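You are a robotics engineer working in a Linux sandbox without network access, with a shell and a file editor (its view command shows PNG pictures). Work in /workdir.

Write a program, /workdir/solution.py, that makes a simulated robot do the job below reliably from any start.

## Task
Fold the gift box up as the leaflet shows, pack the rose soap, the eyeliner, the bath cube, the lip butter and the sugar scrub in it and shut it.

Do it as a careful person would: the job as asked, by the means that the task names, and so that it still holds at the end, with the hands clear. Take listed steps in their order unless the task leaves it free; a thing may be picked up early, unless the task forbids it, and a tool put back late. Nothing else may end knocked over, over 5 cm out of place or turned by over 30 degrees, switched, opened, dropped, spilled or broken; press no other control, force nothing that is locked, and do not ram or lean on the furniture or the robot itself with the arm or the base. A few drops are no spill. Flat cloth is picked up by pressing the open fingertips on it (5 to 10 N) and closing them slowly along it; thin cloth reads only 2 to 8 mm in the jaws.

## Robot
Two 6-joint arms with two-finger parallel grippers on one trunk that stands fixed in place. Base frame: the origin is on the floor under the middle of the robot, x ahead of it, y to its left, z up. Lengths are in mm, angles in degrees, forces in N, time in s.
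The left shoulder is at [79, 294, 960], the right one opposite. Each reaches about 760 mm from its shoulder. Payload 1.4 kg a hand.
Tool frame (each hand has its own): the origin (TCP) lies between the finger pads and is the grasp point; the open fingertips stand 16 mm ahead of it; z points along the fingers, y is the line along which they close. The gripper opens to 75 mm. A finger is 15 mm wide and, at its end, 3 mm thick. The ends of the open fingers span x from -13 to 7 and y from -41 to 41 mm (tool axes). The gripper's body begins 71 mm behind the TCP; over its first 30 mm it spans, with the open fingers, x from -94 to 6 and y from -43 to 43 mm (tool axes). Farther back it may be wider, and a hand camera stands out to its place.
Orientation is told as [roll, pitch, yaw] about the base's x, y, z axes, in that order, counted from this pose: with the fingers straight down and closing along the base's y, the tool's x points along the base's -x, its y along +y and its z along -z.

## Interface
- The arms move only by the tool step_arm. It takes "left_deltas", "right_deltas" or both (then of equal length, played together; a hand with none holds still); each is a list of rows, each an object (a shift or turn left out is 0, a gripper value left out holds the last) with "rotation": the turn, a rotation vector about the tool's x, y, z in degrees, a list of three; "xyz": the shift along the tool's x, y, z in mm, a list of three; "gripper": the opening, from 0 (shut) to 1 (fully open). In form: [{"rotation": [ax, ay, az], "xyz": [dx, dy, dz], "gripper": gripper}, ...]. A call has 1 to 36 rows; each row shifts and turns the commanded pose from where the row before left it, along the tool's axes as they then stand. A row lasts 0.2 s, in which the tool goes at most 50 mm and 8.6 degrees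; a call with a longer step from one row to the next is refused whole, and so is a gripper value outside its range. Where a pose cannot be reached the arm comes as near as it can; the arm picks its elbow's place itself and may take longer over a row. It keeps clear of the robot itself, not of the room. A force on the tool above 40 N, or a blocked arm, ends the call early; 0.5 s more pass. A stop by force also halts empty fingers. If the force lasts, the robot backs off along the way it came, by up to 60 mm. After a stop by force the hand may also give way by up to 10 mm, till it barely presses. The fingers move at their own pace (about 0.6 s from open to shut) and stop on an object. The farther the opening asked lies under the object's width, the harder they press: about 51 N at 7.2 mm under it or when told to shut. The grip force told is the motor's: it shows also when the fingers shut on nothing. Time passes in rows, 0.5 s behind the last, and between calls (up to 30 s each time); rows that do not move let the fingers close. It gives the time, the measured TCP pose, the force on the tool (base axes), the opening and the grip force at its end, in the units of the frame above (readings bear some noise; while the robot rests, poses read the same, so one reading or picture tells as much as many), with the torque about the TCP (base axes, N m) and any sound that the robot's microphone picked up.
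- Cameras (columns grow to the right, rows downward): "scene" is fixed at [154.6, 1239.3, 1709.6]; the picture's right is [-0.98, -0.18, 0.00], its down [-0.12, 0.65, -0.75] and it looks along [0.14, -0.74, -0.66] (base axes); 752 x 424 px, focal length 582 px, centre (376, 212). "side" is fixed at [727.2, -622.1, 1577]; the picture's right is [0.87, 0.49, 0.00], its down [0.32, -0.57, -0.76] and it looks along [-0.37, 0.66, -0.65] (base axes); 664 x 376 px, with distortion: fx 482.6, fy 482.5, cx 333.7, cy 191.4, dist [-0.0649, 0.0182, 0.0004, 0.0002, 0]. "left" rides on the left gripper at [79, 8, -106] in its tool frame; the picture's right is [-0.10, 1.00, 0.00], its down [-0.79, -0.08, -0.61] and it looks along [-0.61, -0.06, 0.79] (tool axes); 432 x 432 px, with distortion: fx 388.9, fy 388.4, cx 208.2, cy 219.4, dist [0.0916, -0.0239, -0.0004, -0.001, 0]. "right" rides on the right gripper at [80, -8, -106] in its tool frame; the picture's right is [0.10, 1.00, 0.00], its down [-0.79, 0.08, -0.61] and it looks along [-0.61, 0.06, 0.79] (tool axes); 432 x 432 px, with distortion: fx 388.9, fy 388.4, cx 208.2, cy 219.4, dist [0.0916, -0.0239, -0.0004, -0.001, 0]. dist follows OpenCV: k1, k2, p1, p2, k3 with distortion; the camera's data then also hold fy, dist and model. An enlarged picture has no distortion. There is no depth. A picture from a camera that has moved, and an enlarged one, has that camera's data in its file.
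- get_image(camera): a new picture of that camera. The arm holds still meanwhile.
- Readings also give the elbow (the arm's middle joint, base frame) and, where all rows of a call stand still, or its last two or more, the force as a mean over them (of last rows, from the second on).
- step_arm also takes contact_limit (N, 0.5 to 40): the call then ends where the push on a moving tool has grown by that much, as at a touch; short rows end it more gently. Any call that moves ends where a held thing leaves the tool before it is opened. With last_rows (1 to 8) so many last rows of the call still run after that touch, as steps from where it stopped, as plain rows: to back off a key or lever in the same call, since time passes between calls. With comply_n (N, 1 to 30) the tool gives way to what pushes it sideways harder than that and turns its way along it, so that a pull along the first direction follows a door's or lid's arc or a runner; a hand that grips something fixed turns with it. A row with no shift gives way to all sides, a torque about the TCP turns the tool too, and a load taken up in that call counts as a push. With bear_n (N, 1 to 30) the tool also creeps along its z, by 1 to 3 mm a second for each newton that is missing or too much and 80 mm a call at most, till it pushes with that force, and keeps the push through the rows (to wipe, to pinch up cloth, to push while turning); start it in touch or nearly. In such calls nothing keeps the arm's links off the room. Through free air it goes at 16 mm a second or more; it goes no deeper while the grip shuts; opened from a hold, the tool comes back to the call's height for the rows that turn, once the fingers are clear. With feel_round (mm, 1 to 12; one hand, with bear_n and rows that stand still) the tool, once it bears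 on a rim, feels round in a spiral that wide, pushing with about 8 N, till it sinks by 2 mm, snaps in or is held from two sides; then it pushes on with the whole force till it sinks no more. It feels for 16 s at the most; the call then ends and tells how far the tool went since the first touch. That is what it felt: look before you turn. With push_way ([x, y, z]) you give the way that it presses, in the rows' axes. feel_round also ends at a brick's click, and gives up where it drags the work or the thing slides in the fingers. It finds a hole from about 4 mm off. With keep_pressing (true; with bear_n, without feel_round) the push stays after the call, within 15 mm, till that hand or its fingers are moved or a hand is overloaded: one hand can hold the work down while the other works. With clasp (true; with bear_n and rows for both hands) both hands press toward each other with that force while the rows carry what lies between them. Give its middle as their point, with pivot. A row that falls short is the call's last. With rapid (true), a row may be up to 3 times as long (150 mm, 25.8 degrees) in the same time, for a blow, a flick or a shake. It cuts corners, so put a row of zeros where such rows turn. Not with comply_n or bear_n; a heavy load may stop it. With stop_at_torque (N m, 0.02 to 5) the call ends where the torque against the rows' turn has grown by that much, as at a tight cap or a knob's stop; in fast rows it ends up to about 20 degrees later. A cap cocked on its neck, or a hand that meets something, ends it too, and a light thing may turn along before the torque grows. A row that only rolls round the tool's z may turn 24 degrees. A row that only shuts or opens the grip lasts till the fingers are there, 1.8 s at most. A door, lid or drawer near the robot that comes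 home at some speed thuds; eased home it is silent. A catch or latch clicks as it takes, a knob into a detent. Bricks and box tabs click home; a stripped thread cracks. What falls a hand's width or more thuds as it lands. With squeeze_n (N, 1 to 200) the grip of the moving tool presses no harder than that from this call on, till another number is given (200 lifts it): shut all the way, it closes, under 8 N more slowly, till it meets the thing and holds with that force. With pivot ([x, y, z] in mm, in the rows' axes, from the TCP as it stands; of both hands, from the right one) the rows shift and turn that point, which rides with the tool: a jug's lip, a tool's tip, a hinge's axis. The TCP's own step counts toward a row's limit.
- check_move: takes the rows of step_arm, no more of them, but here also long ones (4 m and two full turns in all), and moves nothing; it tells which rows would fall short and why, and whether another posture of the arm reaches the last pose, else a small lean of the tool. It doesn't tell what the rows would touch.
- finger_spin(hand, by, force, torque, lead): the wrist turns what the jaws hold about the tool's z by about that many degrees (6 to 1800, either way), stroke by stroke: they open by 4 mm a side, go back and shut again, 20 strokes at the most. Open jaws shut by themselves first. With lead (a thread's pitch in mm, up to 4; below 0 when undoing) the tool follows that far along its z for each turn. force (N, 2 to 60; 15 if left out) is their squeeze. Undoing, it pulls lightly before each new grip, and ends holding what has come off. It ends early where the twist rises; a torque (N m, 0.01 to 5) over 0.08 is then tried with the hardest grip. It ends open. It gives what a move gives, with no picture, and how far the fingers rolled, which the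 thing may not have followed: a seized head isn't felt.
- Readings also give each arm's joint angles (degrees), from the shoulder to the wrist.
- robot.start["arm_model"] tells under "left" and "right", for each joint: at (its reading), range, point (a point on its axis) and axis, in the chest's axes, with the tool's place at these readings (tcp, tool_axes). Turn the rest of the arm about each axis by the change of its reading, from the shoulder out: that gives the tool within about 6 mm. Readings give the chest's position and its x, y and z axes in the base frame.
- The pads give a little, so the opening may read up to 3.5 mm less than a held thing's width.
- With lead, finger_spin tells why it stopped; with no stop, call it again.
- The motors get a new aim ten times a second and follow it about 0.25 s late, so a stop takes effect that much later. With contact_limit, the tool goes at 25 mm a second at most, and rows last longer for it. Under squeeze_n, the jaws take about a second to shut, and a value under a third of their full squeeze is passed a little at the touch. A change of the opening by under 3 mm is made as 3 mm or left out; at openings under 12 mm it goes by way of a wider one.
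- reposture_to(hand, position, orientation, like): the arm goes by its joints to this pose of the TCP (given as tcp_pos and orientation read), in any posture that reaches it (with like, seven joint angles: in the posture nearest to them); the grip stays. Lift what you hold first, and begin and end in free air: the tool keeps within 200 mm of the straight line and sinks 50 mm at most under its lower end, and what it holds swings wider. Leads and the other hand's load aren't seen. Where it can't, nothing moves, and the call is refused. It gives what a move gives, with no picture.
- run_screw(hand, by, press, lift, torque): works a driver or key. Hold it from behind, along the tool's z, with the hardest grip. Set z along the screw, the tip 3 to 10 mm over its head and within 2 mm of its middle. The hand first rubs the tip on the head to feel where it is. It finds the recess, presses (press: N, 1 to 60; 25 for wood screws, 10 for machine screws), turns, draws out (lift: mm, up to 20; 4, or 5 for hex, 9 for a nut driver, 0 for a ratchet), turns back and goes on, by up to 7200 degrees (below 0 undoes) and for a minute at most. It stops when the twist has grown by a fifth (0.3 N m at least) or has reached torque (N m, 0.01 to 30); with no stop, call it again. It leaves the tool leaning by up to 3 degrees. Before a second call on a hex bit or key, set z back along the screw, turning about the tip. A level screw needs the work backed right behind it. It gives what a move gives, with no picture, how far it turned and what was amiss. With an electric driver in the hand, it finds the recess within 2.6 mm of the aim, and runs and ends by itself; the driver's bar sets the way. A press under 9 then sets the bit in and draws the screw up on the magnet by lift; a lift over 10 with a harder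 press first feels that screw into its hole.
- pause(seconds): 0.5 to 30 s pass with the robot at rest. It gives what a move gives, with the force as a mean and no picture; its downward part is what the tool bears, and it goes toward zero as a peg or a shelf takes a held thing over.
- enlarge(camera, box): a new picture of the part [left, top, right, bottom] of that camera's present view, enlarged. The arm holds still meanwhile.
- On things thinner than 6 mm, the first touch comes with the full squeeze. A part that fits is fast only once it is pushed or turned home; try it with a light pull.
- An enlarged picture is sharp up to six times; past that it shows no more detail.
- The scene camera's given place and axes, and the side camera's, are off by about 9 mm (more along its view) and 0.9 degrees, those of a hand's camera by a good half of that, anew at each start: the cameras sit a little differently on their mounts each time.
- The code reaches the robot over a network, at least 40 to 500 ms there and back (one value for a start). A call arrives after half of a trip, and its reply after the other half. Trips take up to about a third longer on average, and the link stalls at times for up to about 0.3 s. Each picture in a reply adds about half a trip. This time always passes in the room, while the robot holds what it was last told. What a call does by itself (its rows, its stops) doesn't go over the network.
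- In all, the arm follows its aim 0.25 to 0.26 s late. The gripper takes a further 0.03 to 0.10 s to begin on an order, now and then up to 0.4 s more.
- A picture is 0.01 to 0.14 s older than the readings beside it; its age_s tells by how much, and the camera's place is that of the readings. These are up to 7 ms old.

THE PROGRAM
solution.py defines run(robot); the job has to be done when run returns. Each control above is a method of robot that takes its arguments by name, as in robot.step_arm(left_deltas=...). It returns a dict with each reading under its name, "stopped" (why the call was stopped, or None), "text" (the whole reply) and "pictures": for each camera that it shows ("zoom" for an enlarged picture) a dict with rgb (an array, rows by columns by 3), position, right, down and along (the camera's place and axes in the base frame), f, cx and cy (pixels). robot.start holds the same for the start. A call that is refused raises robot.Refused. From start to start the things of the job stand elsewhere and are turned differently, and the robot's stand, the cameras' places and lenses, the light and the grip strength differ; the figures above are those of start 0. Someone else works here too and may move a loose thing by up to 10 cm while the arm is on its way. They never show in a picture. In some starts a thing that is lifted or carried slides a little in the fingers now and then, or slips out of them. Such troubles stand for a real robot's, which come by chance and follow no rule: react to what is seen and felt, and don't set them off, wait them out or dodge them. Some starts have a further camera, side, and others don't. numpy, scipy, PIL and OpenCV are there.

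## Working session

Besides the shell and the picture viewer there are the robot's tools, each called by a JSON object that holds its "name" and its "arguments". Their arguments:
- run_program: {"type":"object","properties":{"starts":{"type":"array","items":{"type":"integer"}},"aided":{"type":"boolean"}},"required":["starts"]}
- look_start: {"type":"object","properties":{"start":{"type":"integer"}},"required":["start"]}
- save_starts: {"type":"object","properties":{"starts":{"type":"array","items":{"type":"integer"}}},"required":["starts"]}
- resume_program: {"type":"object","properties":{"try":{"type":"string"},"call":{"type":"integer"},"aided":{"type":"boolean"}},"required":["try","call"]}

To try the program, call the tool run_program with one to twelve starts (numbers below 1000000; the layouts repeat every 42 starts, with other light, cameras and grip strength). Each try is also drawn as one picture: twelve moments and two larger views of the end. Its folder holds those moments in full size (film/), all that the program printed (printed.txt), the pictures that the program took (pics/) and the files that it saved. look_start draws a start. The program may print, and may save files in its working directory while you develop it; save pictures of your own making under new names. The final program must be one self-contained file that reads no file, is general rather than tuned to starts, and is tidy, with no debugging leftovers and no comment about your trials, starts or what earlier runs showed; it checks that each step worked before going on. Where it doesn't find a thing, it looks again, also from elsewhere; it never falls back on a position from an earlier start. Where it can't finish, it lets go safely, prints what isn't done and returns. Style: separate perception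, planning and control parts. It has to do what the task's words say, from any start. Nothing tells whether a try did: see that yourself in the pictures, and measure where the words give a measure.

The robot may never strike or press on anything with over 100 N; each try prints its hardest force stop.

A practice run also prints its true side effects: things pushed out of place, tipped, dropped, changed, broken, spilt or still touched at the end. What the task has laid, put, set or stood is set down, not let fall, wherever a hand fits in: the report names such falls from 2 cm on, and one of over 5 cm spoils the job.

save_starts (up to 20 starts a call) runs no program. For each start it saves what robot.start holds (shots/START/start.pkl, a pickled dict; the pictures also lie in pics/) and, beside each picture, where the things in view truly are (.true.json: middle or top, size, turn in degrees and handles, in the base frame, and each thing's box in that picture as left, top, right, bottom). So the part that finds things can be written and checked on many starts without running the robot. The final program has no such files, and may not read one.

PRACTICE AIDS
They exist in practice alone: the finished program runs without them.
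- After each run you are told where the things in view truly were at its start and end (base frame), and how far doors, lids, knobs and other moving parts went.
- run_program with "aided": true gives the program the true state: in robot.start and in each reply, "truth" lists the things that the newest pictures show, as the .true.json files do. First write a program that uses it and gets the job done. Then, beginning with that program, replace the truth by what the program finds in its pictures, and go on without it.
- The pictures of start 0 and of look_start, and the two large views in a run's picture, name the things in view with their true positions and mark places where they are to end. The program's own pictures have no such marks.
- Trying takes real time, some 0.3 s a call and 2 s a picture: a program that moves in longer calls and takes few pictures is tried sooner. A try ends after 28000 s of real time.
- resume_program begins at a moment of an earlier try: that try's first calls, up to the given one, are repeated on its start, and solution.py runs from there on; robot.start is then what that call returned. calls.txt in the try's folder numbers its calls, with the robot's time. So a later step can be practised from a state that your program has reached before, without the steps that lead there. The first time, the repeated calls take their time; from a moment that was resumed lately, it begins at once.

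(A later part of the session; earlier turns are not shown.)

```bash
cd /workdir && cat src/m_job.py
```

```text
# ======================================================================================
# Control: looking and moving about
# ======================================================================================

FAINT_SIGHT, PLAIN_SIGHT = 0.45, 0.72
NEAR_LOOK, FAR_LOOK = (210, 300), (260, 380)
PATCH = grid((0, 0, 0), (25, 25, 0), (25, 25, 1))


def moves_of(plan, work):
    if not plan.moves:
        raise Trouble(f"the hands find no room to {work}")
    return plan.moves


class Worker:
    """Keeps the picture of the table up to date, and brings the hands to where they work."""

    def __init__(self, robot):
        self.belief = Belief()
        self.hands = Hands(robot, self.belief)
        self.gifts, self.leaflet, self.table = all_gifts(), None, None
        self.calibrated, self.busy, self.random = set(), set(), np.random.default_rng(0)

    @property
    def box(self):
        return self.belief.box

    @property
    def idle(self):
        return [side for side in SIGN if side not in self.busy]

    @property
    def world(self):
        hands, gifts = self.hands, [gift for gift in self.gifts if gift.place is not None]
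        models = {side: self.belief.model(side) for side in SIGN}
        doubts = {side: 0 if side in self.calibrated else 20 for side in SIGN}
        return World(self.box, self.leaflet, gifts, models, hands.postures(), dict(hands.jaws), doubts, self.table)

    def travel(self, side, posture, opening):
        for _ in range(3):
            path = self.world.route(side, posture, max(opening, self.hands.jaws[side]))
            if path and self.hands.travel(side, path, opening):
                return
            if not path and posture is not PARKED and OTHER[side] in self.idle:
                self.park(OTHER[side])
        raise Trouble(f"the {side} arm finds no free way")

    def park(self, side):
        self.travel(side, PARKED, self.hands.jaws[side])

    def make_way(self, side, steps):
        """Park the other arm if it is idle and near some steps of this one."""
        world, other = self.world, OTHER[side]
        spheres = world.models[other].spheres(world.postures[other], JAWS)
        if other in self.idle and (between_arms(world.spheres(side, steps), spheres) - RADII).min() < 15:
            self.park(other)

    def go(self, side, step):
        self.make_way(side, [step])
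        self.travel(side, self.belief.model(side).posture(step.pose, exact=True), step.opening)

    def approach(self, move):
        self.make_way(move.side, move.key_steps())
        self.go(move.side, move.hover)
        self.busy.add(move.side)

    def begin(self, move):
        self.approach(move)
        self.hands.settle(move.side, move.hover, 2.0)
        if not self.hands.move(move.side, move.steps[0]):
            raise Trouble(f"the {move.side} hand met something")

    def work(self, ways, **options):
        if not self.hands.insist(ways, **options):
            raise Trouble(f"the {' and '.join(ways)} hand was stopped")

    def let_go(self, side, gap=0.0, way=UP * HOVER):
        """Stop pressing, open the jaws by a gap, and draw the hand back."""
        step = self.hands.step(side)
        if gap:
            step = replace(step, opening=min(self.hands.width(side) + gap, JAWS))
        self.hands.insist({side: [step, step, step] + step.line(step.shifted(way), 4)}, squeeze_n=200)
        self.busy.discard(side)

    def release(self):
        """Let go with each hand that is at work."""
        for side in sorted(self.busy):
            self.let_go(side, 25 * (self.hands.width(side) > 1), HOVER * unit(UP - self.hands.pose(side).axes[:, 2]))

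    def withdraw(self):
        for side in SIGN:
            self.park(side)

    def look(self, name):
        """Fit the box to a new picture; tells whether it fits."""
        border = max(10 + 2 * self.belief.doubts()[0], 25)
        frame = None if name in SIGN else self.belief.camera(self.hands.samples[name]).frame(self.box.corners(), border)
        return self.belief.update(self.hands.picture(name, frame)) > GOOD_FIT

    def look_well(self, sides, distances, stretched=False):
        """Look at the box from where one of some hands learns most, if need be with a nearly stretched arm."""
        world, options = self.world, []
        for side in sides:
            for posture in lookouts(world, side, self.box.corners(), distances, self.random):
                gain = self.belief.promise(self.hands.samples[side].moved({**world.postures, side: posture}))
                options.append((gain - 0.02 * world.effort(side, posture) - stretched * posture[2], side, posture))
        if not options:
            return False
        _, side, posture = max(options, key=lambda option: option[0])
        self.travel(side, posture, JAWS)
        return self.look(side)

    def look_down(self, point, distances):
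        """A picture of a point and what is around it, from as steeply above as a hand can take it; or None."""
        world, options = self.world, []
        for side in self.idle:
            for posture in lookouts(world, side, [point], distances, self.random):
                eye = world.models[side].pose(posture).at(LENS[side])
                shown = np.mean(world.box.crossings(eye, point + PATCH).min(0) > 0)
                options.append((unit(eye - point)[2] + shown - 0.002 * world.effort(side, posture), side, posture))
        if not options:
            return None
        _, side, posture = max(options, key=lambda option: option[0])
        self.travel(side, posture, JAWS)
        return self.hands.picture(side)

    def inspect(self):
        """Look at the box till its place and its creases are known. Creases that weren't worked on may stay hidden.

        Where a few pictures don't settle it, the search begins anew, wider and with the arms out of the way.
        """
        belief = self.belief
        worked, expected = belief.doubts()[3:] > 3, copy.deepcopy((belief.mean, belief.covariance))
        for attempt in range(12):
            if attempt % 4 == 0:
                self.look("scene")
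            if (self.look_well(self.idle, (220, 380)) and belief.doubts()[:3].max() < 2
                    and (belief.doubts()[3:] * (worked | (attempt < 3))).max() < min(3 + attempt, DOUBT)):
                return belief.drop_doubts()
            if attempt % 4 == 3:
                belief.mean, belief.covariance = copy.deepcopy(expected)
                belief.expect(shift=min(8 * attempt, 45))
                self.withdraw()
        raise Trouble("the box can't be made out")

    def place_leaflet(self, views):
        """Take the leaflet's place from some pictures; tells how well they show it."""
        for view in views:
            self.belief.mask(view)
        self.leaflet, score = find_leaflet([(view, self.belief.camera(view)) for view in views])
        return score

    def check_leaflet(self):
        """Place the leaflet exactly. Where the scene camera shows it poorly, a hand looks at its lower corners."""
        views = [self.hands.samples["scene"], self.hands.picture("scene")]
        if self.place_leaflet(views) < 0.8:
            views += filter(None, [self.look_down(corner, FAR_LOOK) for corner in put(LEAFLET[:2], self.leaflet)])
            if self.place_leaflet(views) < 0.3:
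                raise Trouble("the leaflet can't be made out")

    def find_box(self):
        """Find the leaflet and the blank, and learn from the blank how the arms and cameras truly stand."""
        views = [self.hands.picture(name) for name in ("scene", "side", *SIGN) if name in self.hands.samples]
        if self.place_leaflet(views) < 0.12:
            raise Trouble("the leaflet can't be seen")
        for view in views:
            self.belief = self.hands.belief = Belief()
            self.calibrated.clear()
            if self.belief.find_blank(view) > 0.1 and self.belief.update(view) > GOOD_FIT + 0.1:
                break
        else:
            raise Trouble("the blank can't be seen")
        for side in SIGN:
            if sum(self.look_well([side], (190, 330), stretched=look == 5) for look in range(6)) < 3:
                raise Trouble(f"the {side} camera can't make the blank out")
            self.calibrated.add(side)
            self.park(side)
        self.look("scene")
        self.check_leaflet()


# ======================================================================================
# Control: the gifts
# ======================================================================================

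class Carrier(Worker):
    """Finds the gifts and carries them."""

    def sight(self, gift, view):
        self.belief.mask(view)
        return find_gift(view, self.belief.camera(view), gift, self.world)

    def spot(self, gift, view):
        """Take a gift's place from a picture if it plainly shows there."""
        score, place, level = self.sight(gift, view)
        if score > PLAIN_SIGHT:
            gift.found(place, level)
        return score > PLAIN_SIGHT

    def hints(self, gift, unseen):
        """Where to look for a gift, and from how far: where the scene camera shows it, where it lay, then all over."""
        for last in (gift.place, None):
            score, place, _ = self.sight(gift, self.hands.picture("scene"))
            if score > FAINT_SIGHT:
                yield place, NEAR_LOOK
            if last is not None:
                yield last, NEAR_LOOK
            self.withdraw()
        while unseen:
            yield unseen.pop(0), FAR_LOOK

    def seek(self, gift):
        """Find a gift with a hand's camera. What shows off the point looked at gets a second look, from elsewhere."""
        unseen = search_points(self.box.at(0, -300) if gift.place is None else gift.middle, self.random)
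        for point, first in self.hints(gift, unseen):
            for distances in (first, NEAR_LOOK):
                view = self.look_down(flat(point, TABLE_Z + 22), distances)
                if view is None:
                    break
                camera, (score, place, level) = self.belief.camera(view), self.sight(gift, view)
                unseen[:] = [spot for spot in unseen if not view.usable(camera, camera.project(spot + PATCH)).all()]
                if score < FAINT_SIGHT:
                    break
                if score > PLAIN_SIGHT and np.linalg.norm((place - point)[:2]) < 30:
                    return gift.found(place, level)
                point = place
        raise Trouble(f"the {gift.name} can't be found")

    def find_gifts(self):
        """Find the gifts that aren't packed; the black one last, as the others may be taken for it."""
        for gift in sorted(self.gifts, key=lambda gift: gift.hues is None):
            if gift.level == TABLE_Z:
                self.seek(gift)
        self.table = self.table or Table(self.box, self.leaflet, self.gifts)

    def recover(self):
        """See how things stand after a step has gone wrong."""
        self.withdraw()
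        if self.table:
            self.belief.expect()
            self.inspect()
            with contextlib.suppress(Trouble):
                self.find_gifts()

    def reach_for(self, gift, goals, level):
        """Bring a hand over a gift, following it if it has been moved; gives the plan to carry it from there."""
        for attempt in range(6):
            plan = plan_carry(self.world, gift, goals, level)
            if plan is None:
                raise Trouble(f"the hands find no way to carry the {gift.name}")
            grip, before = plan[0], gift.place
            self.make_way(grip.side, plan[2])
            self.go(grip.side, grip.lookout)
            seen = self.spot(gift, self.hands.picture(grip.side))
            if not seen:
                self.seek(gift)
            unmoved = np.abs(gift.place - before).max() < 10 + 6 * attempt
            if unmoved and (plan := best_carry(self.world, [(0, grip)], goals, level)):
                if not seen:
                    self.make_way(grip.side, plan[2])
                    self.go(grip.side, grip.lookout)
                return plan
        raise Trouble(f"the {gift.name} doesn't stay in its place")

    def carry(self, gift, goals, level):
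        """Take a gift to one of some places, or back if the way is barred; set it down, and see where it lies."""
        grip, place, steps = self.reach_for(gift, goals, level)
        side, hands, around = grip.side, self.hands, grip.around(9)
        shut, least = replace(around, opening=0), grip.width - 8
        self.busy.add(side)
        hands.move(side, around.shifted(UP * 24))
        hands.settle(side, around.shifted(UP * 24))
        gift.set_down = False
        if hands.move(side, around, 8) and hands.follow({side: [shut] * 2}, squeeze_n=14) and hands.width(side) > least:
            if not hands.follow({side: steps[:-1]}) and hands.width(side) > least:
                steps, place, level = steps[hands.progress::-1] + [shut], grip.place, gift.level
                hands.follow({side: steps[:-1]})
            if hands.width(side) > least:
                hands.touch(side, steps[-1])
                gift.place, gift.level, gift.set_down = place, level, True
        self.let_go(side, 9)
        above = gift.set_down and hands.move(side, replace(grip, skew=0).lookout)
        if not (above and self.spot(gift, hands.picture(side))):
            self.seek(gift)

    def clear(self, boxes, spheres):
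        """Set the gifts aside that lie in the way of some work; gives those that have to stay."""
        for _ in range(2 * len(self.gifts)):
            errand = next_aside(self.world, in_the_way(self.gifts, boxes, spheres), boxes, spheres)
            if not errand:
                break
            self.carry(*errand)
        return in_the_way(self.gifts, boxes, spheres)

    def pack(self):
        """Lay each gift on its bed, where it is clear of the lid's flaps."""
        carries = dict.fromkeys(self.gifts, 0)
        while errand := next_to_pack(self.world, [gift for gift, count in carries.items()
                                                  if count < 6 and not bedded(self.box, gift, 9 + 3 * count)]):
            carries[errand[0]] += 1
            self.carry(*errand)
        for gift in self.gifts:
            if gift.level == TABLE_Z:
                raise Trouble(f"the {gift.name} can't be laid in the box")


# ======================================================================================
# Control: the box
# ======================================================================================

class Folder(Carrier):
    """Folds the box and shuts it."""

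    def arrange(self, planner, work):
        """Move the box, and the gifts in its way, till a planner finds good moves for some work; gives these."""
        fixed = []
        for attempt in range(6):
            world = self.world
            place, plan = best_place(world, planner, fixed)
            if place is None or attempt > 1 + len(fixed):
                crowded = planner(world)
                if crowded.moves and (attempt > 1 or crowded.cost < plan.cost + 8):
                    return crowded.moves
            spheres = world.swept(moves_of(plan, work))
            staying = self.clear([self.box] if place is None else slide(self.box, place), spheres)
            if set(staying) - set(fixed):
                fixed = [gift for gift in self.gifts if gift in fixed + staying]
            elif place is not None:
                self.slide(*moves_of(plan_slide(self.world, place), "slide the box"))
        raise Trouble(f"the hands find no room to {work}")

    def slide(self, move):
        side, steps = move.side, move.steps
        if steps[0].force.any():
            self.approach(move)
            rise = UP * self.hands.touch(side, steps[0].pressing(NO_FORCE))
            steps = [step.shifted(rise) for step in [steps[0].pressing(steps[0].force * UP)] * 2 + steps]
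        else:
            self.begin(move)
            steps = [replace(steps[0], opening=0)] * 2 + steps[1:]
        self.work({side: steps}, squeeze_n=15)
        self.let_go(side, 26)
        self.belief.expect(place=move.boxes[-1].place, shift=17)
        self.inspect()

    def hold(self, hold):
        side, step = hold.side, hold.steps[0]
        self.approach(hold)
        free = step.pressing(NO_FORCE)
        rise = UP * self.hands.touch(side, free)
        self.work({side: free.shifted(rise).line(step.shifted(rise), 4)[1:]})

    def stroke(self, flap, work, misses=0):
        """Make one stroke at a flap, staying at its peak so that the crease sets, and see what it has done."""
        hands = self.hands
        stroke, = self.arrange(lambda world: plan_stroke(world, flap, misses), work)
        side = stroke.side
        self.approach(stroke)
        self.look(side)
        stroke = stroke.renewed(self.box)
        stroke = replace(stroke, hinge=stroke.hinge + UP * hands.touch(side, stroke.start))
        pressed = hands.insist({side: stroke.press()}, squeeze_n=7)
        if pressed and hands.insist({side: stroke.steps()}, squeeze_n=stroke.squeeze):
            hands.wait(stroke.seconds)
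            hands.insist({side: stroke.release()}, squeeze_n=200)
        else:
            here = hands.step(side)
            rise = (JAWS - here.opening) / 2 * abs(here.pose.axes[2, 1]) + 5
            opened, hover = (replace(step, opening=JAWS) for step in (here.shifted(UP * rise), stroke.hover))
            hands.insist({side: here.line(opened, 5) + opened.line(hover, 6)}, squeeze_n=200)
        self.busy.discard(side)
        self.belief.expect({flap.creases[-1]: stroke.outcome})
        self.inspect()
        return stroke

    def fold(self, name, goal, least):
        """Bend a flap till it rests at its goal, or till more strokes would gain nothing."""
        flap, full_strokes, misses = FLAPS[name], 0, 0
        for _ in range(16):
            angle = flap.angle(self.box)
            if angle >= (goal if full_strokes < 3 else least):
                return
            full_strokes += self.stroke(flap, f"fold the {name} up", misses).peak == flap.peak
            misses += flap.angle(self.box) < angle + 3
        if flap.angle(self.box) < least:
            raise Trouble(f"the {name} doesn't stay up")

    def fold_sides(self):
        for name in sorted(SIDES, key=lambda name: plan_stroke(self.world, FLAPS[name]).cost):
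            self.fold(name, 82, 76)

    def fold_ears(self):
        """Fold the ears in. The inner wall's edge is eased off the table first, as there is no room for it later."""
        if max(self.box[ear] for ear in EARS[2:]) < 20:
            self.fold("inner", 14, 10)
        for ear in EARS:
            for attempt in itertools.count():
                if self.box[ear] > 80 - 2.5 * attempt:
                    break
                if attempt == 4:
                    raise Trouble(f"the {ear} doesn't stay in")
                self.push_ear(ear)

    def push_ear(self, ear):
        hold, push = self.arrange(lambda world: plan_ear(world, ear), f"fold the {ear} in")
        wall = PANELS[ear].parent
        self.hold(hold)
        self.begin(push)
        self.belief.expect({ear: (85, 20), wall: (self.box[wall] - 4, 3.5)})
        self.work({push.side: push.steps})
        self.hands.wait(2)
        self.work({push.side: [step.pressing(NO_FORCE) for step in push.steps[-2:-7:-1]]})
        self.let_go(push.side)
        self.let_go(hold.side)
        self.inspect()

    def roll_front(self):
        """Fold the front wall up and roll it over the ears till its tabs sit in the floor's slots."""
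        for attempt in itertools.count():
            if self.box["front"] > 82 and self.box["top"] + self.box["inner"] > 168:
                return
            if attempt == 3:
                raise Trouble("the front wall's tabs don't take")
            for name in SIDES:
                if self.box[name] < 82:
                    self.stroke(replace(FLAPS[name], peak=95), f"set the {name} upright")
            hold, roll = self.arrange(plan_roll, "roll the front wall")
            self.hold(hold)
            self.begin(roll)
            self.belief.expect({name: (angle, 3) for name, angle in zip(FRONT_WALL + SIDES, ROLL[-1][:3] + (88,) * 4)})
            locked = False
            try:
                for first, second in zip(roll.steps, roll.steps[1:]):
                    self.work({roll.side: first.line(second, 4)}, squeeze_n=30)
                self.let_go(hold.side)
                locked = 2 * CARD < self.hands.width(roll.side) and self.lock(roll.side, hold.side)
            finally:
                angles = ((90, 2), (90, 2), (90, 2)) if locked else ((55, 20), (27, 5), (68, 20))
                self.belief.expect(dict(zip(FRONT_WALL, angles)))
            self.let_go(roll.side, 30 if locked else 52)
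            self.inspect()

    def lock(self, pinching, pressing):
        """Press the rolled wall's top down, easing and renewing the pinch on it, till the tabs click."""
        hands, clicks = self.hands, self.hands.clicks
        self.look(pressing)
        press, = moves_of(plan_one(self.world, ridge_presses(self.box, pressing)), "press the front wall home")
        self.approach(press)
        ridge = press.steps[0].shifted(UP * hands.touch(pressing, press.steps[0]))
        for force in (12, 22, 29, 35, 35, 37):
            if force > 30 and hands.clicks > clicks + 1:
                break
            hands.follow({pressing: [ridge.pressing(-force * UP)] * 4})
            if force > 20:
                hands.grip(pinching, 13, squeeze_n=200)
                hands.grip(pinching, 0)
        self.let_go(pressing)
        self.park(pressing)
        return hands.clicks > clicks

    def fold_lid_flaps(self):
        for name in WINGS:
            self.fold(name, 83, 79)
        self.fold("tuck", 52, 42)

    def raise_back(self):
        """Lift the lid by its tuck, then push the back wall upright. An ear that stands out would jam it."""
        for attempt in itertools.count():
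            for ear in EARS[:2]:
                if self.box[ear] < 76 and plan_ear(self.world, ear).moves:
                    self.push_ear(ear)
            box = self.box
            if box["back"] > 37 - 2 * attempt:
                return
            if attempt == 5:
                raise Trouble("the back wall doesn't stay up")
            if swing(box) < 14:
                hold, lift = self.arrange(plan_lift, "lift the lid")
                self.bend(hold, lift, {"back": (20, 8), "lid": (4, 8), "tuck": (box["tuck"] - 3, 4)})
            else:
                hold, push = self.arrange(plan_back, "push the back wall up")
                self.bend(hold, push, {"back": (42, 8), "lid": (box["lid"] + 4, 10)})

    def bend(self, hold, move, outcome):
        self.hold(hold)
        self.begin(move)
        self.belief.expect(outcome)
        self.work({move.side: move.steps[:move.peak]}, squeeze_n=15)
        self.hands.wait(4)
        self.work({move.side: move.steps[move.peak:]})
        self.let_go(move.side, move.hover.opening, -60 * move.steps[-1].pose.axes[:, 2])
        self.let_go(hold.side)
        self.inspect()

    def seat_front(self):
        """Press the front wall home once more: by way of the ears and sides, the rising back wall levers it up."""
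        presses = [press for side in SIGN for press in ridge_presses(self.box, side, (0, 40, -40))]
        for press in plan_one(self.world, presses).moves:
            self.approach(press)
            ridge = press.steps[0].shifted(UP * self.hands.touch(press.side, press.steps[0]))
            pressed = ridge.pressing(-34 * UP)
            self.hands.follow({press.side: ridge.line(pressed, 8) + [pressed] * 6})
            self.let_go(press.side)
            self.belief.expect()
            self.inspect()

    def shut(self):
        """Push the lid over and down while the other hand holds the box and guides the tuck in; see that it stays."""
        for attempt in itertools.count():
            if swing(self.box) > 176:
                return
            if attempt == 3:
                raise Trouble("the lid doesn't stay shut")
            guide, push = self.arrange(plan_shut, "shut the lid")
            self.begin(guide)
            self.begin(push)
            self.belief.expect({"back": (55, 20), "lid": (40, 30), "tuck": (self.box["tuck"], 20)})
            for i in range(0, len(push.steps), 5):
                self.work({move.side: move.steps[i:i + 5] for move in (guide, push)})
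            self.hands.wait(4)
            self.belief.expect({name: (90, 2) for name in ("back", "lid", "tuck") + WINGS})
            self.release()
            self.withdraw()
            self.hands.wait(30)
            self.inspect()


# ======================================================================================
# Control: the job
# ======================================================================================

def run(robot):
    folder = Folder(robot)
    tasks = [("find the box", folder.find_box),
             ("find the gifts", folder.find_gifts),
             ("fold the sides up", folder.fold_sides),
             ("fold the ears in", folder.fold_ears),
             ("roll the front wall", folder.roll_front),
             ("fold the lid's flaps", folder.fold_lid_flaps),
             ("fold the back wall up", folder.raise_back),
             ("press the front wall home", folder.seat_front),
             ("pack the gifts", folder.pack),
             ("shut the lid", folder.shut),
             ("draw the hands back", folder.withdraw)]
    for done, (_, task) in enumerate(tasks):
        for attempt in range(4):
            try:
                if attempt:
                    folder.recover()
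                task()
                break
            except (Trouble, robot.Refused) as trouble:
                reason = trouble
                folder.release()
        else:
            print(f"Not done: {', '.join(name for name, _ in tasks[done:])}. Reason: {reason}.")
            return
    print("The box is folded, packed and shut.")
```

```bash
cd /workdir && cat src/h_folds.py; cat dev2/mk.py; cat dev2/all.py; cat tmp/chk.sh
```

```text
# ======================================================================================
# Planning: folding with one hand
# ======================================================================================
# A crease keeps about two thirds of what it is bent beyond 15 degrees, so each flap is bent well past upright.

HOLD = 21.0
HOVER = 72.0


def rest_angle(peak):
    return max(0.65 * (peak - 15), 0.0)


@dataclass(frozen=True)
class Flap:
    """A flap that one hand can fold: the panel it hangs on, its creases, and spots on its crease and edge."""
    parent: str
    creases: tuple
    hinge: tuple
    edge: tuple
    spots: tuple
    peak: float

    def section(self, box, spot=0.0):
        """Point on the crease, outward direction, length and angle of the flap at a spot along it."""
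        outward = flat(PANELS[self.creases[0]].outward)
        along = spot * np.abs(cross(outward, UP))[:2]
        hinge, edge = box.on(self.parent, *(self.hinge + along)), box.on(self.creases[-1], *(self.edge + along))
        outward, chord = box.axes @ outward, edge - hinge
        return hinge + UP * CARD / 2, outward, np.linalg.norm(chord), np.degrees(np.arctan2(chord[2], chord @ outward))

    def angle(self, box):
        return self.section(box)[3]


FLAPS = {"inner": Flap("front", ("top", "inner"), (0, -139.5), (0, -197.4), (0, -12, 12), 150),
         "tuck": Flap("lid", ("tuck",), (0, 302.4), (0, 347.3), (0, -25, 25), 112)}
for _side, _wing, _sign in zip(SIDES, WINGS, (-1, 1)):
    FLAPS[_side] = Flap("base", (_side,), (81.5 * _sign, 0), (134.6 * _sign, 0), (0, -40, 40), 148)
    FLAPS[_wing] = Flap("lid", (_wing,), (76.8 * _sign, 237), (122.2 * _sign, 237), (0, -25, 25), 150)


@dataclass(frozen=True, eq=False)
class Stroke:
    """One hand bends a flap: the inner finger holds the card down, the outer one carries the flap's edge up.

    The hand tilts, as far as `top`, about the inner fingertip, which stands `inside` the crease.
    """
    side: str
    flap: Flap
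    spot: float
    hinge: np.ndarray
    outward: np.ndarray
    length: float
    angle: float
    top: float
    lean: float
    flip: int

    def renewed(self, box):
        hinge, outward, _, _ = self.flap.section(box, self.spot)
        return replace(self, hinge=hinge, outward=outward)

    def at(self, tilt, width, load=0.0):
        contact = np.array([7 * np.sign(self.lean), -self.flip * (width / 2 + 2.5), 0])
        anchor = self.hinge - self.outward * (self.inside + 2.5)
        axes = hand_axes(self.outward, tilt, self.lean, self.flip)
        return Step(Pose.placing(contact, anchor, axes), width, -load * UP, contact)

    @property
    def hover(self):
        return self.start.shifted(UP * HOVER)

    def press(self):
        return self.start.pressing(-7 * UP).line(self.start.pressing(-self.load * UP), 2)

    def release(self):
        opened = self.at(self.last_tilt, JAWS)
        raised = self.at(self.last_tilt / 2, JAWS).shifted(UP * HOVER / 2)
        eased = self.steps()[-1].pressing(-15 * UP)
        opening = [eased] + eased.line(opened.pressing(-7 * UP), 4) + [opened]
        return opening + opened.line(raised, 4) + [replace(self.hover, opening=JAWS)]

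    def key_steps(self):
        return [self.at(self.top + 4, self.start.opening, self.load), self.start.pressing(-self.load * UP),
                self.at(self.top, JAWS), replace(self.start.toward(self.hover, 0.6), opening=JAWS), self.hover]

    def room(self, world):
        return world.room(self.side, self.key_steps(), (self.flap.parent, *self.flap.creases))


class Pry(Stroke):
    """The stroke for a flap that lies low: its edge is squeezed toward the crease and sticks to the outer pad."""
    inside, load, squeeze, best_top, seconds = 3.0, HOLD, 14.0, 50, 0

    @property
    def outcome(self):
        return self.angle + 14, 12

    @property
    def span(self):
        return self.inside + self.length * cosd(self.angle)

    @property
    def first_tilt(self):
        """The tilt at which the inner fingertip is on the card and the outer one on the table."""
        return -np.degrees(CARD / (self.span + 7))

    @property
    def last_tilt(self):
        return self.top

    @property
    def start(self):
        return self.at(self.first_tilt, self.span + 7)

    @property
    def peak(self):
        return self.angle + self.top

    def squeezed(self, tilt, width):
        return replace(self.at(tilt, width, HOLD), opening=self.span - 18)

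    def press(self):
        return super().press() + [self.squeezed(self.first_tilt, self.span + slack) for slack in (7, 0)]

    def steps(self):
        gripped = self.press()[-1]
        seated = replace(gripped, contact=gripped.contact * [1, -1, 1])
        way = gripped.line(seated, 2) + seated.line(gripped, 2) if self.angle < 4 else []
        tilts = 0, 4, 8, 13, *np.linspace(18, self.top, int(self.top / 7))
        return way + [self.squeezed(tilt, self.span - 2) for tilt in tilts]


class Sweep(Stroke):
    """The stroke for a flap that stands half up: the outer finger sweeps it over toward the inner one."""

    @property
    def squeeze(self):
        return 17.0 if self.flap.peak > 100 else 6.0

    @property
    def seconds(self):
        return 5 if self.peak > 139 else 2 if self.flap.peak < 100 else 0

    @property
    def outcome(self):
        return (83, 4) if self.flap.peak < 100 else (max(rest_angle(self.peak) - 3, self.angle), 12)

    @property
    def load(self):
        return HOLD if self.inside < 36 else 14.0

    @property
    def best_top(self):
        return 25 if self.flap.peak < 100 else 45 if self.inside < 36 else 35

    @property
    def inside(self):
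        return min(JAWS - 7 - self.length * cosd(self.angle), self.length + 4, 52)

    @property
    def last_tilt(self):
        return self.bends()[-1][0]

    @property
    def start(self):
        return self.at(0, JAWS)

    @property
    def peak(self):
        return self.flap.peak if self.inside * sind(self.top) > 16 else min(self.flap.peak, 92 + self.top)

    def width(self, tilt, angle):
        """The jaws' width at which the outer finger holds the flap at an angle."""
        if angle - tilt <= 90:
            edge = self.inside * cosd(tilt) + self.length * cosd(angle - tilt)
            return edge + 1.5 * sind(angle - tilt) - 3 * sind(tilt)
        return (self.inside * sind(angle) + 1.5) / sind(angle - tilt)

    def bends(self):
        """Tilt of the hand and angle of the flap along the stroke; at first the flap's edge sticks to the pad."""
        tilts = np.linspace(0, self.top, int(self.top / 4) + 2)
        sines = np.minimum(sind(self.angle) + self.inside * sind(tilts) / self.length, 0.8)
        carried = tilts + np.degrees(np.arcsin(sines))
        way = [(tilt, max(angle, self.angle)) for tilt, angle in zip(tilts, carried) if angle < self.peak]
        radius = 0.72 * self.length
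        for angle in np.linspace(way[-1][1], self.peak, int((self.peak - way[-1][1]) / 5) + 2)[1:]:
            tilt = np.degrees(np.arctan2(radius * sind(angle), self.inside + radius * cosd(angle)))
            way.append((min(self.top, tilt) if angle > 130 else self.top, angle))
        return way

    def steps(self):
        way = []
        for tilt, angle in self.bends():
            over = np.clip((angle - 100) / 40, 0, 1)
            step = self.at(tilt, self.width(tilt, angle), self.load + over * (HOLD + 2 - self.load))
            way.append(replace(step, opening=max(step.opening - 8 - 8 * over, 0)))
        return self.start.pressing(-self.load * UP).line(way[0], 3) + way[1:]


def plan_stroke(world, flap, misses=0, side="left"):
    """The stroke that bends a flap well, in a posture in which the arm is not too stiff to dose its push.

    The more strokes have missed, the more a good posture is worth, and each time another spot is preferred.
    """
    best, kind = Plan(), Pry if flap.angle(world.box) < 30 - min(misses, 3) else Sweep
    worth, preferred = 2**min(misses, 3), flap.spots[misses % len(flap.spots)]
    for lean, spot, flip in itertools.product((0, 15, -15, 30), flap.spots, (1, -1)):
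        stroke = kind(side, flap, spot, *flap.section(world.box, spot), 0, lean, flip)
        if joint_room(world.models[side].posture(stroke.start.pose)) < 3:
            continue
        cost = (0.4 * worth * abs(lean) + 0.04 * abs(spot - preferred)
                + (12 if kind is Pry else 6) * max(world.stiffness(side, stroke.start) - 1.8, 0))
        for top in range(stroke.best_top, 20, -5):
            if cost >= best.cost:
                break
            stroke = replace(stroke, top=top)
            room = stroke.room(world.alone(side))
            if room > 0 and cost + 0.3 * max(10 - room, 0) < best.cost:
                best = Plan(cost + 0.3 * max(10 - room, 0), (stroke,))
            cost += 5 * worth
    return best
import sys,pickle,glob
src=''.join(open(f).read() for f in sorted(glob.glob('/workdir/src/*.py')))
if len(sys.argv)>1:
    res=None
    if len(sys.argv)>2:
        d=[f'/workdir/runs/{sys.argv[2]}']
        M=pickle.load(open(d[0]+'/dev.pkl','rb'))['marks'];n=int(sys.argv[3]);res=(n,M[n])
    src+=open('/workdir/dev2/harness.py').read()+'RESUME=%r\n'%(res,)+open('/workdir/dev2/common.py').read()+open('/workdir/dev2/'+sys.argv[1]).read()
open('/workdir/solution.py','w').write(src);compile(src,'s','exec')
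run = whole(TASKS[:2] if RESUME else ())
for d in /workdir/runs/$1_*; do echo == $(basename $d); grep -h "TROUBLE\|STOP\|Not done\|Traceback\|thud\|WRONG" $d/log.txt $d/printed.txt | grep -v "left the tool" | cut -c1-170 | awk '!s[$0]++'; grep "MARK shut" $d/log.txt | cut -c1-220; done
```

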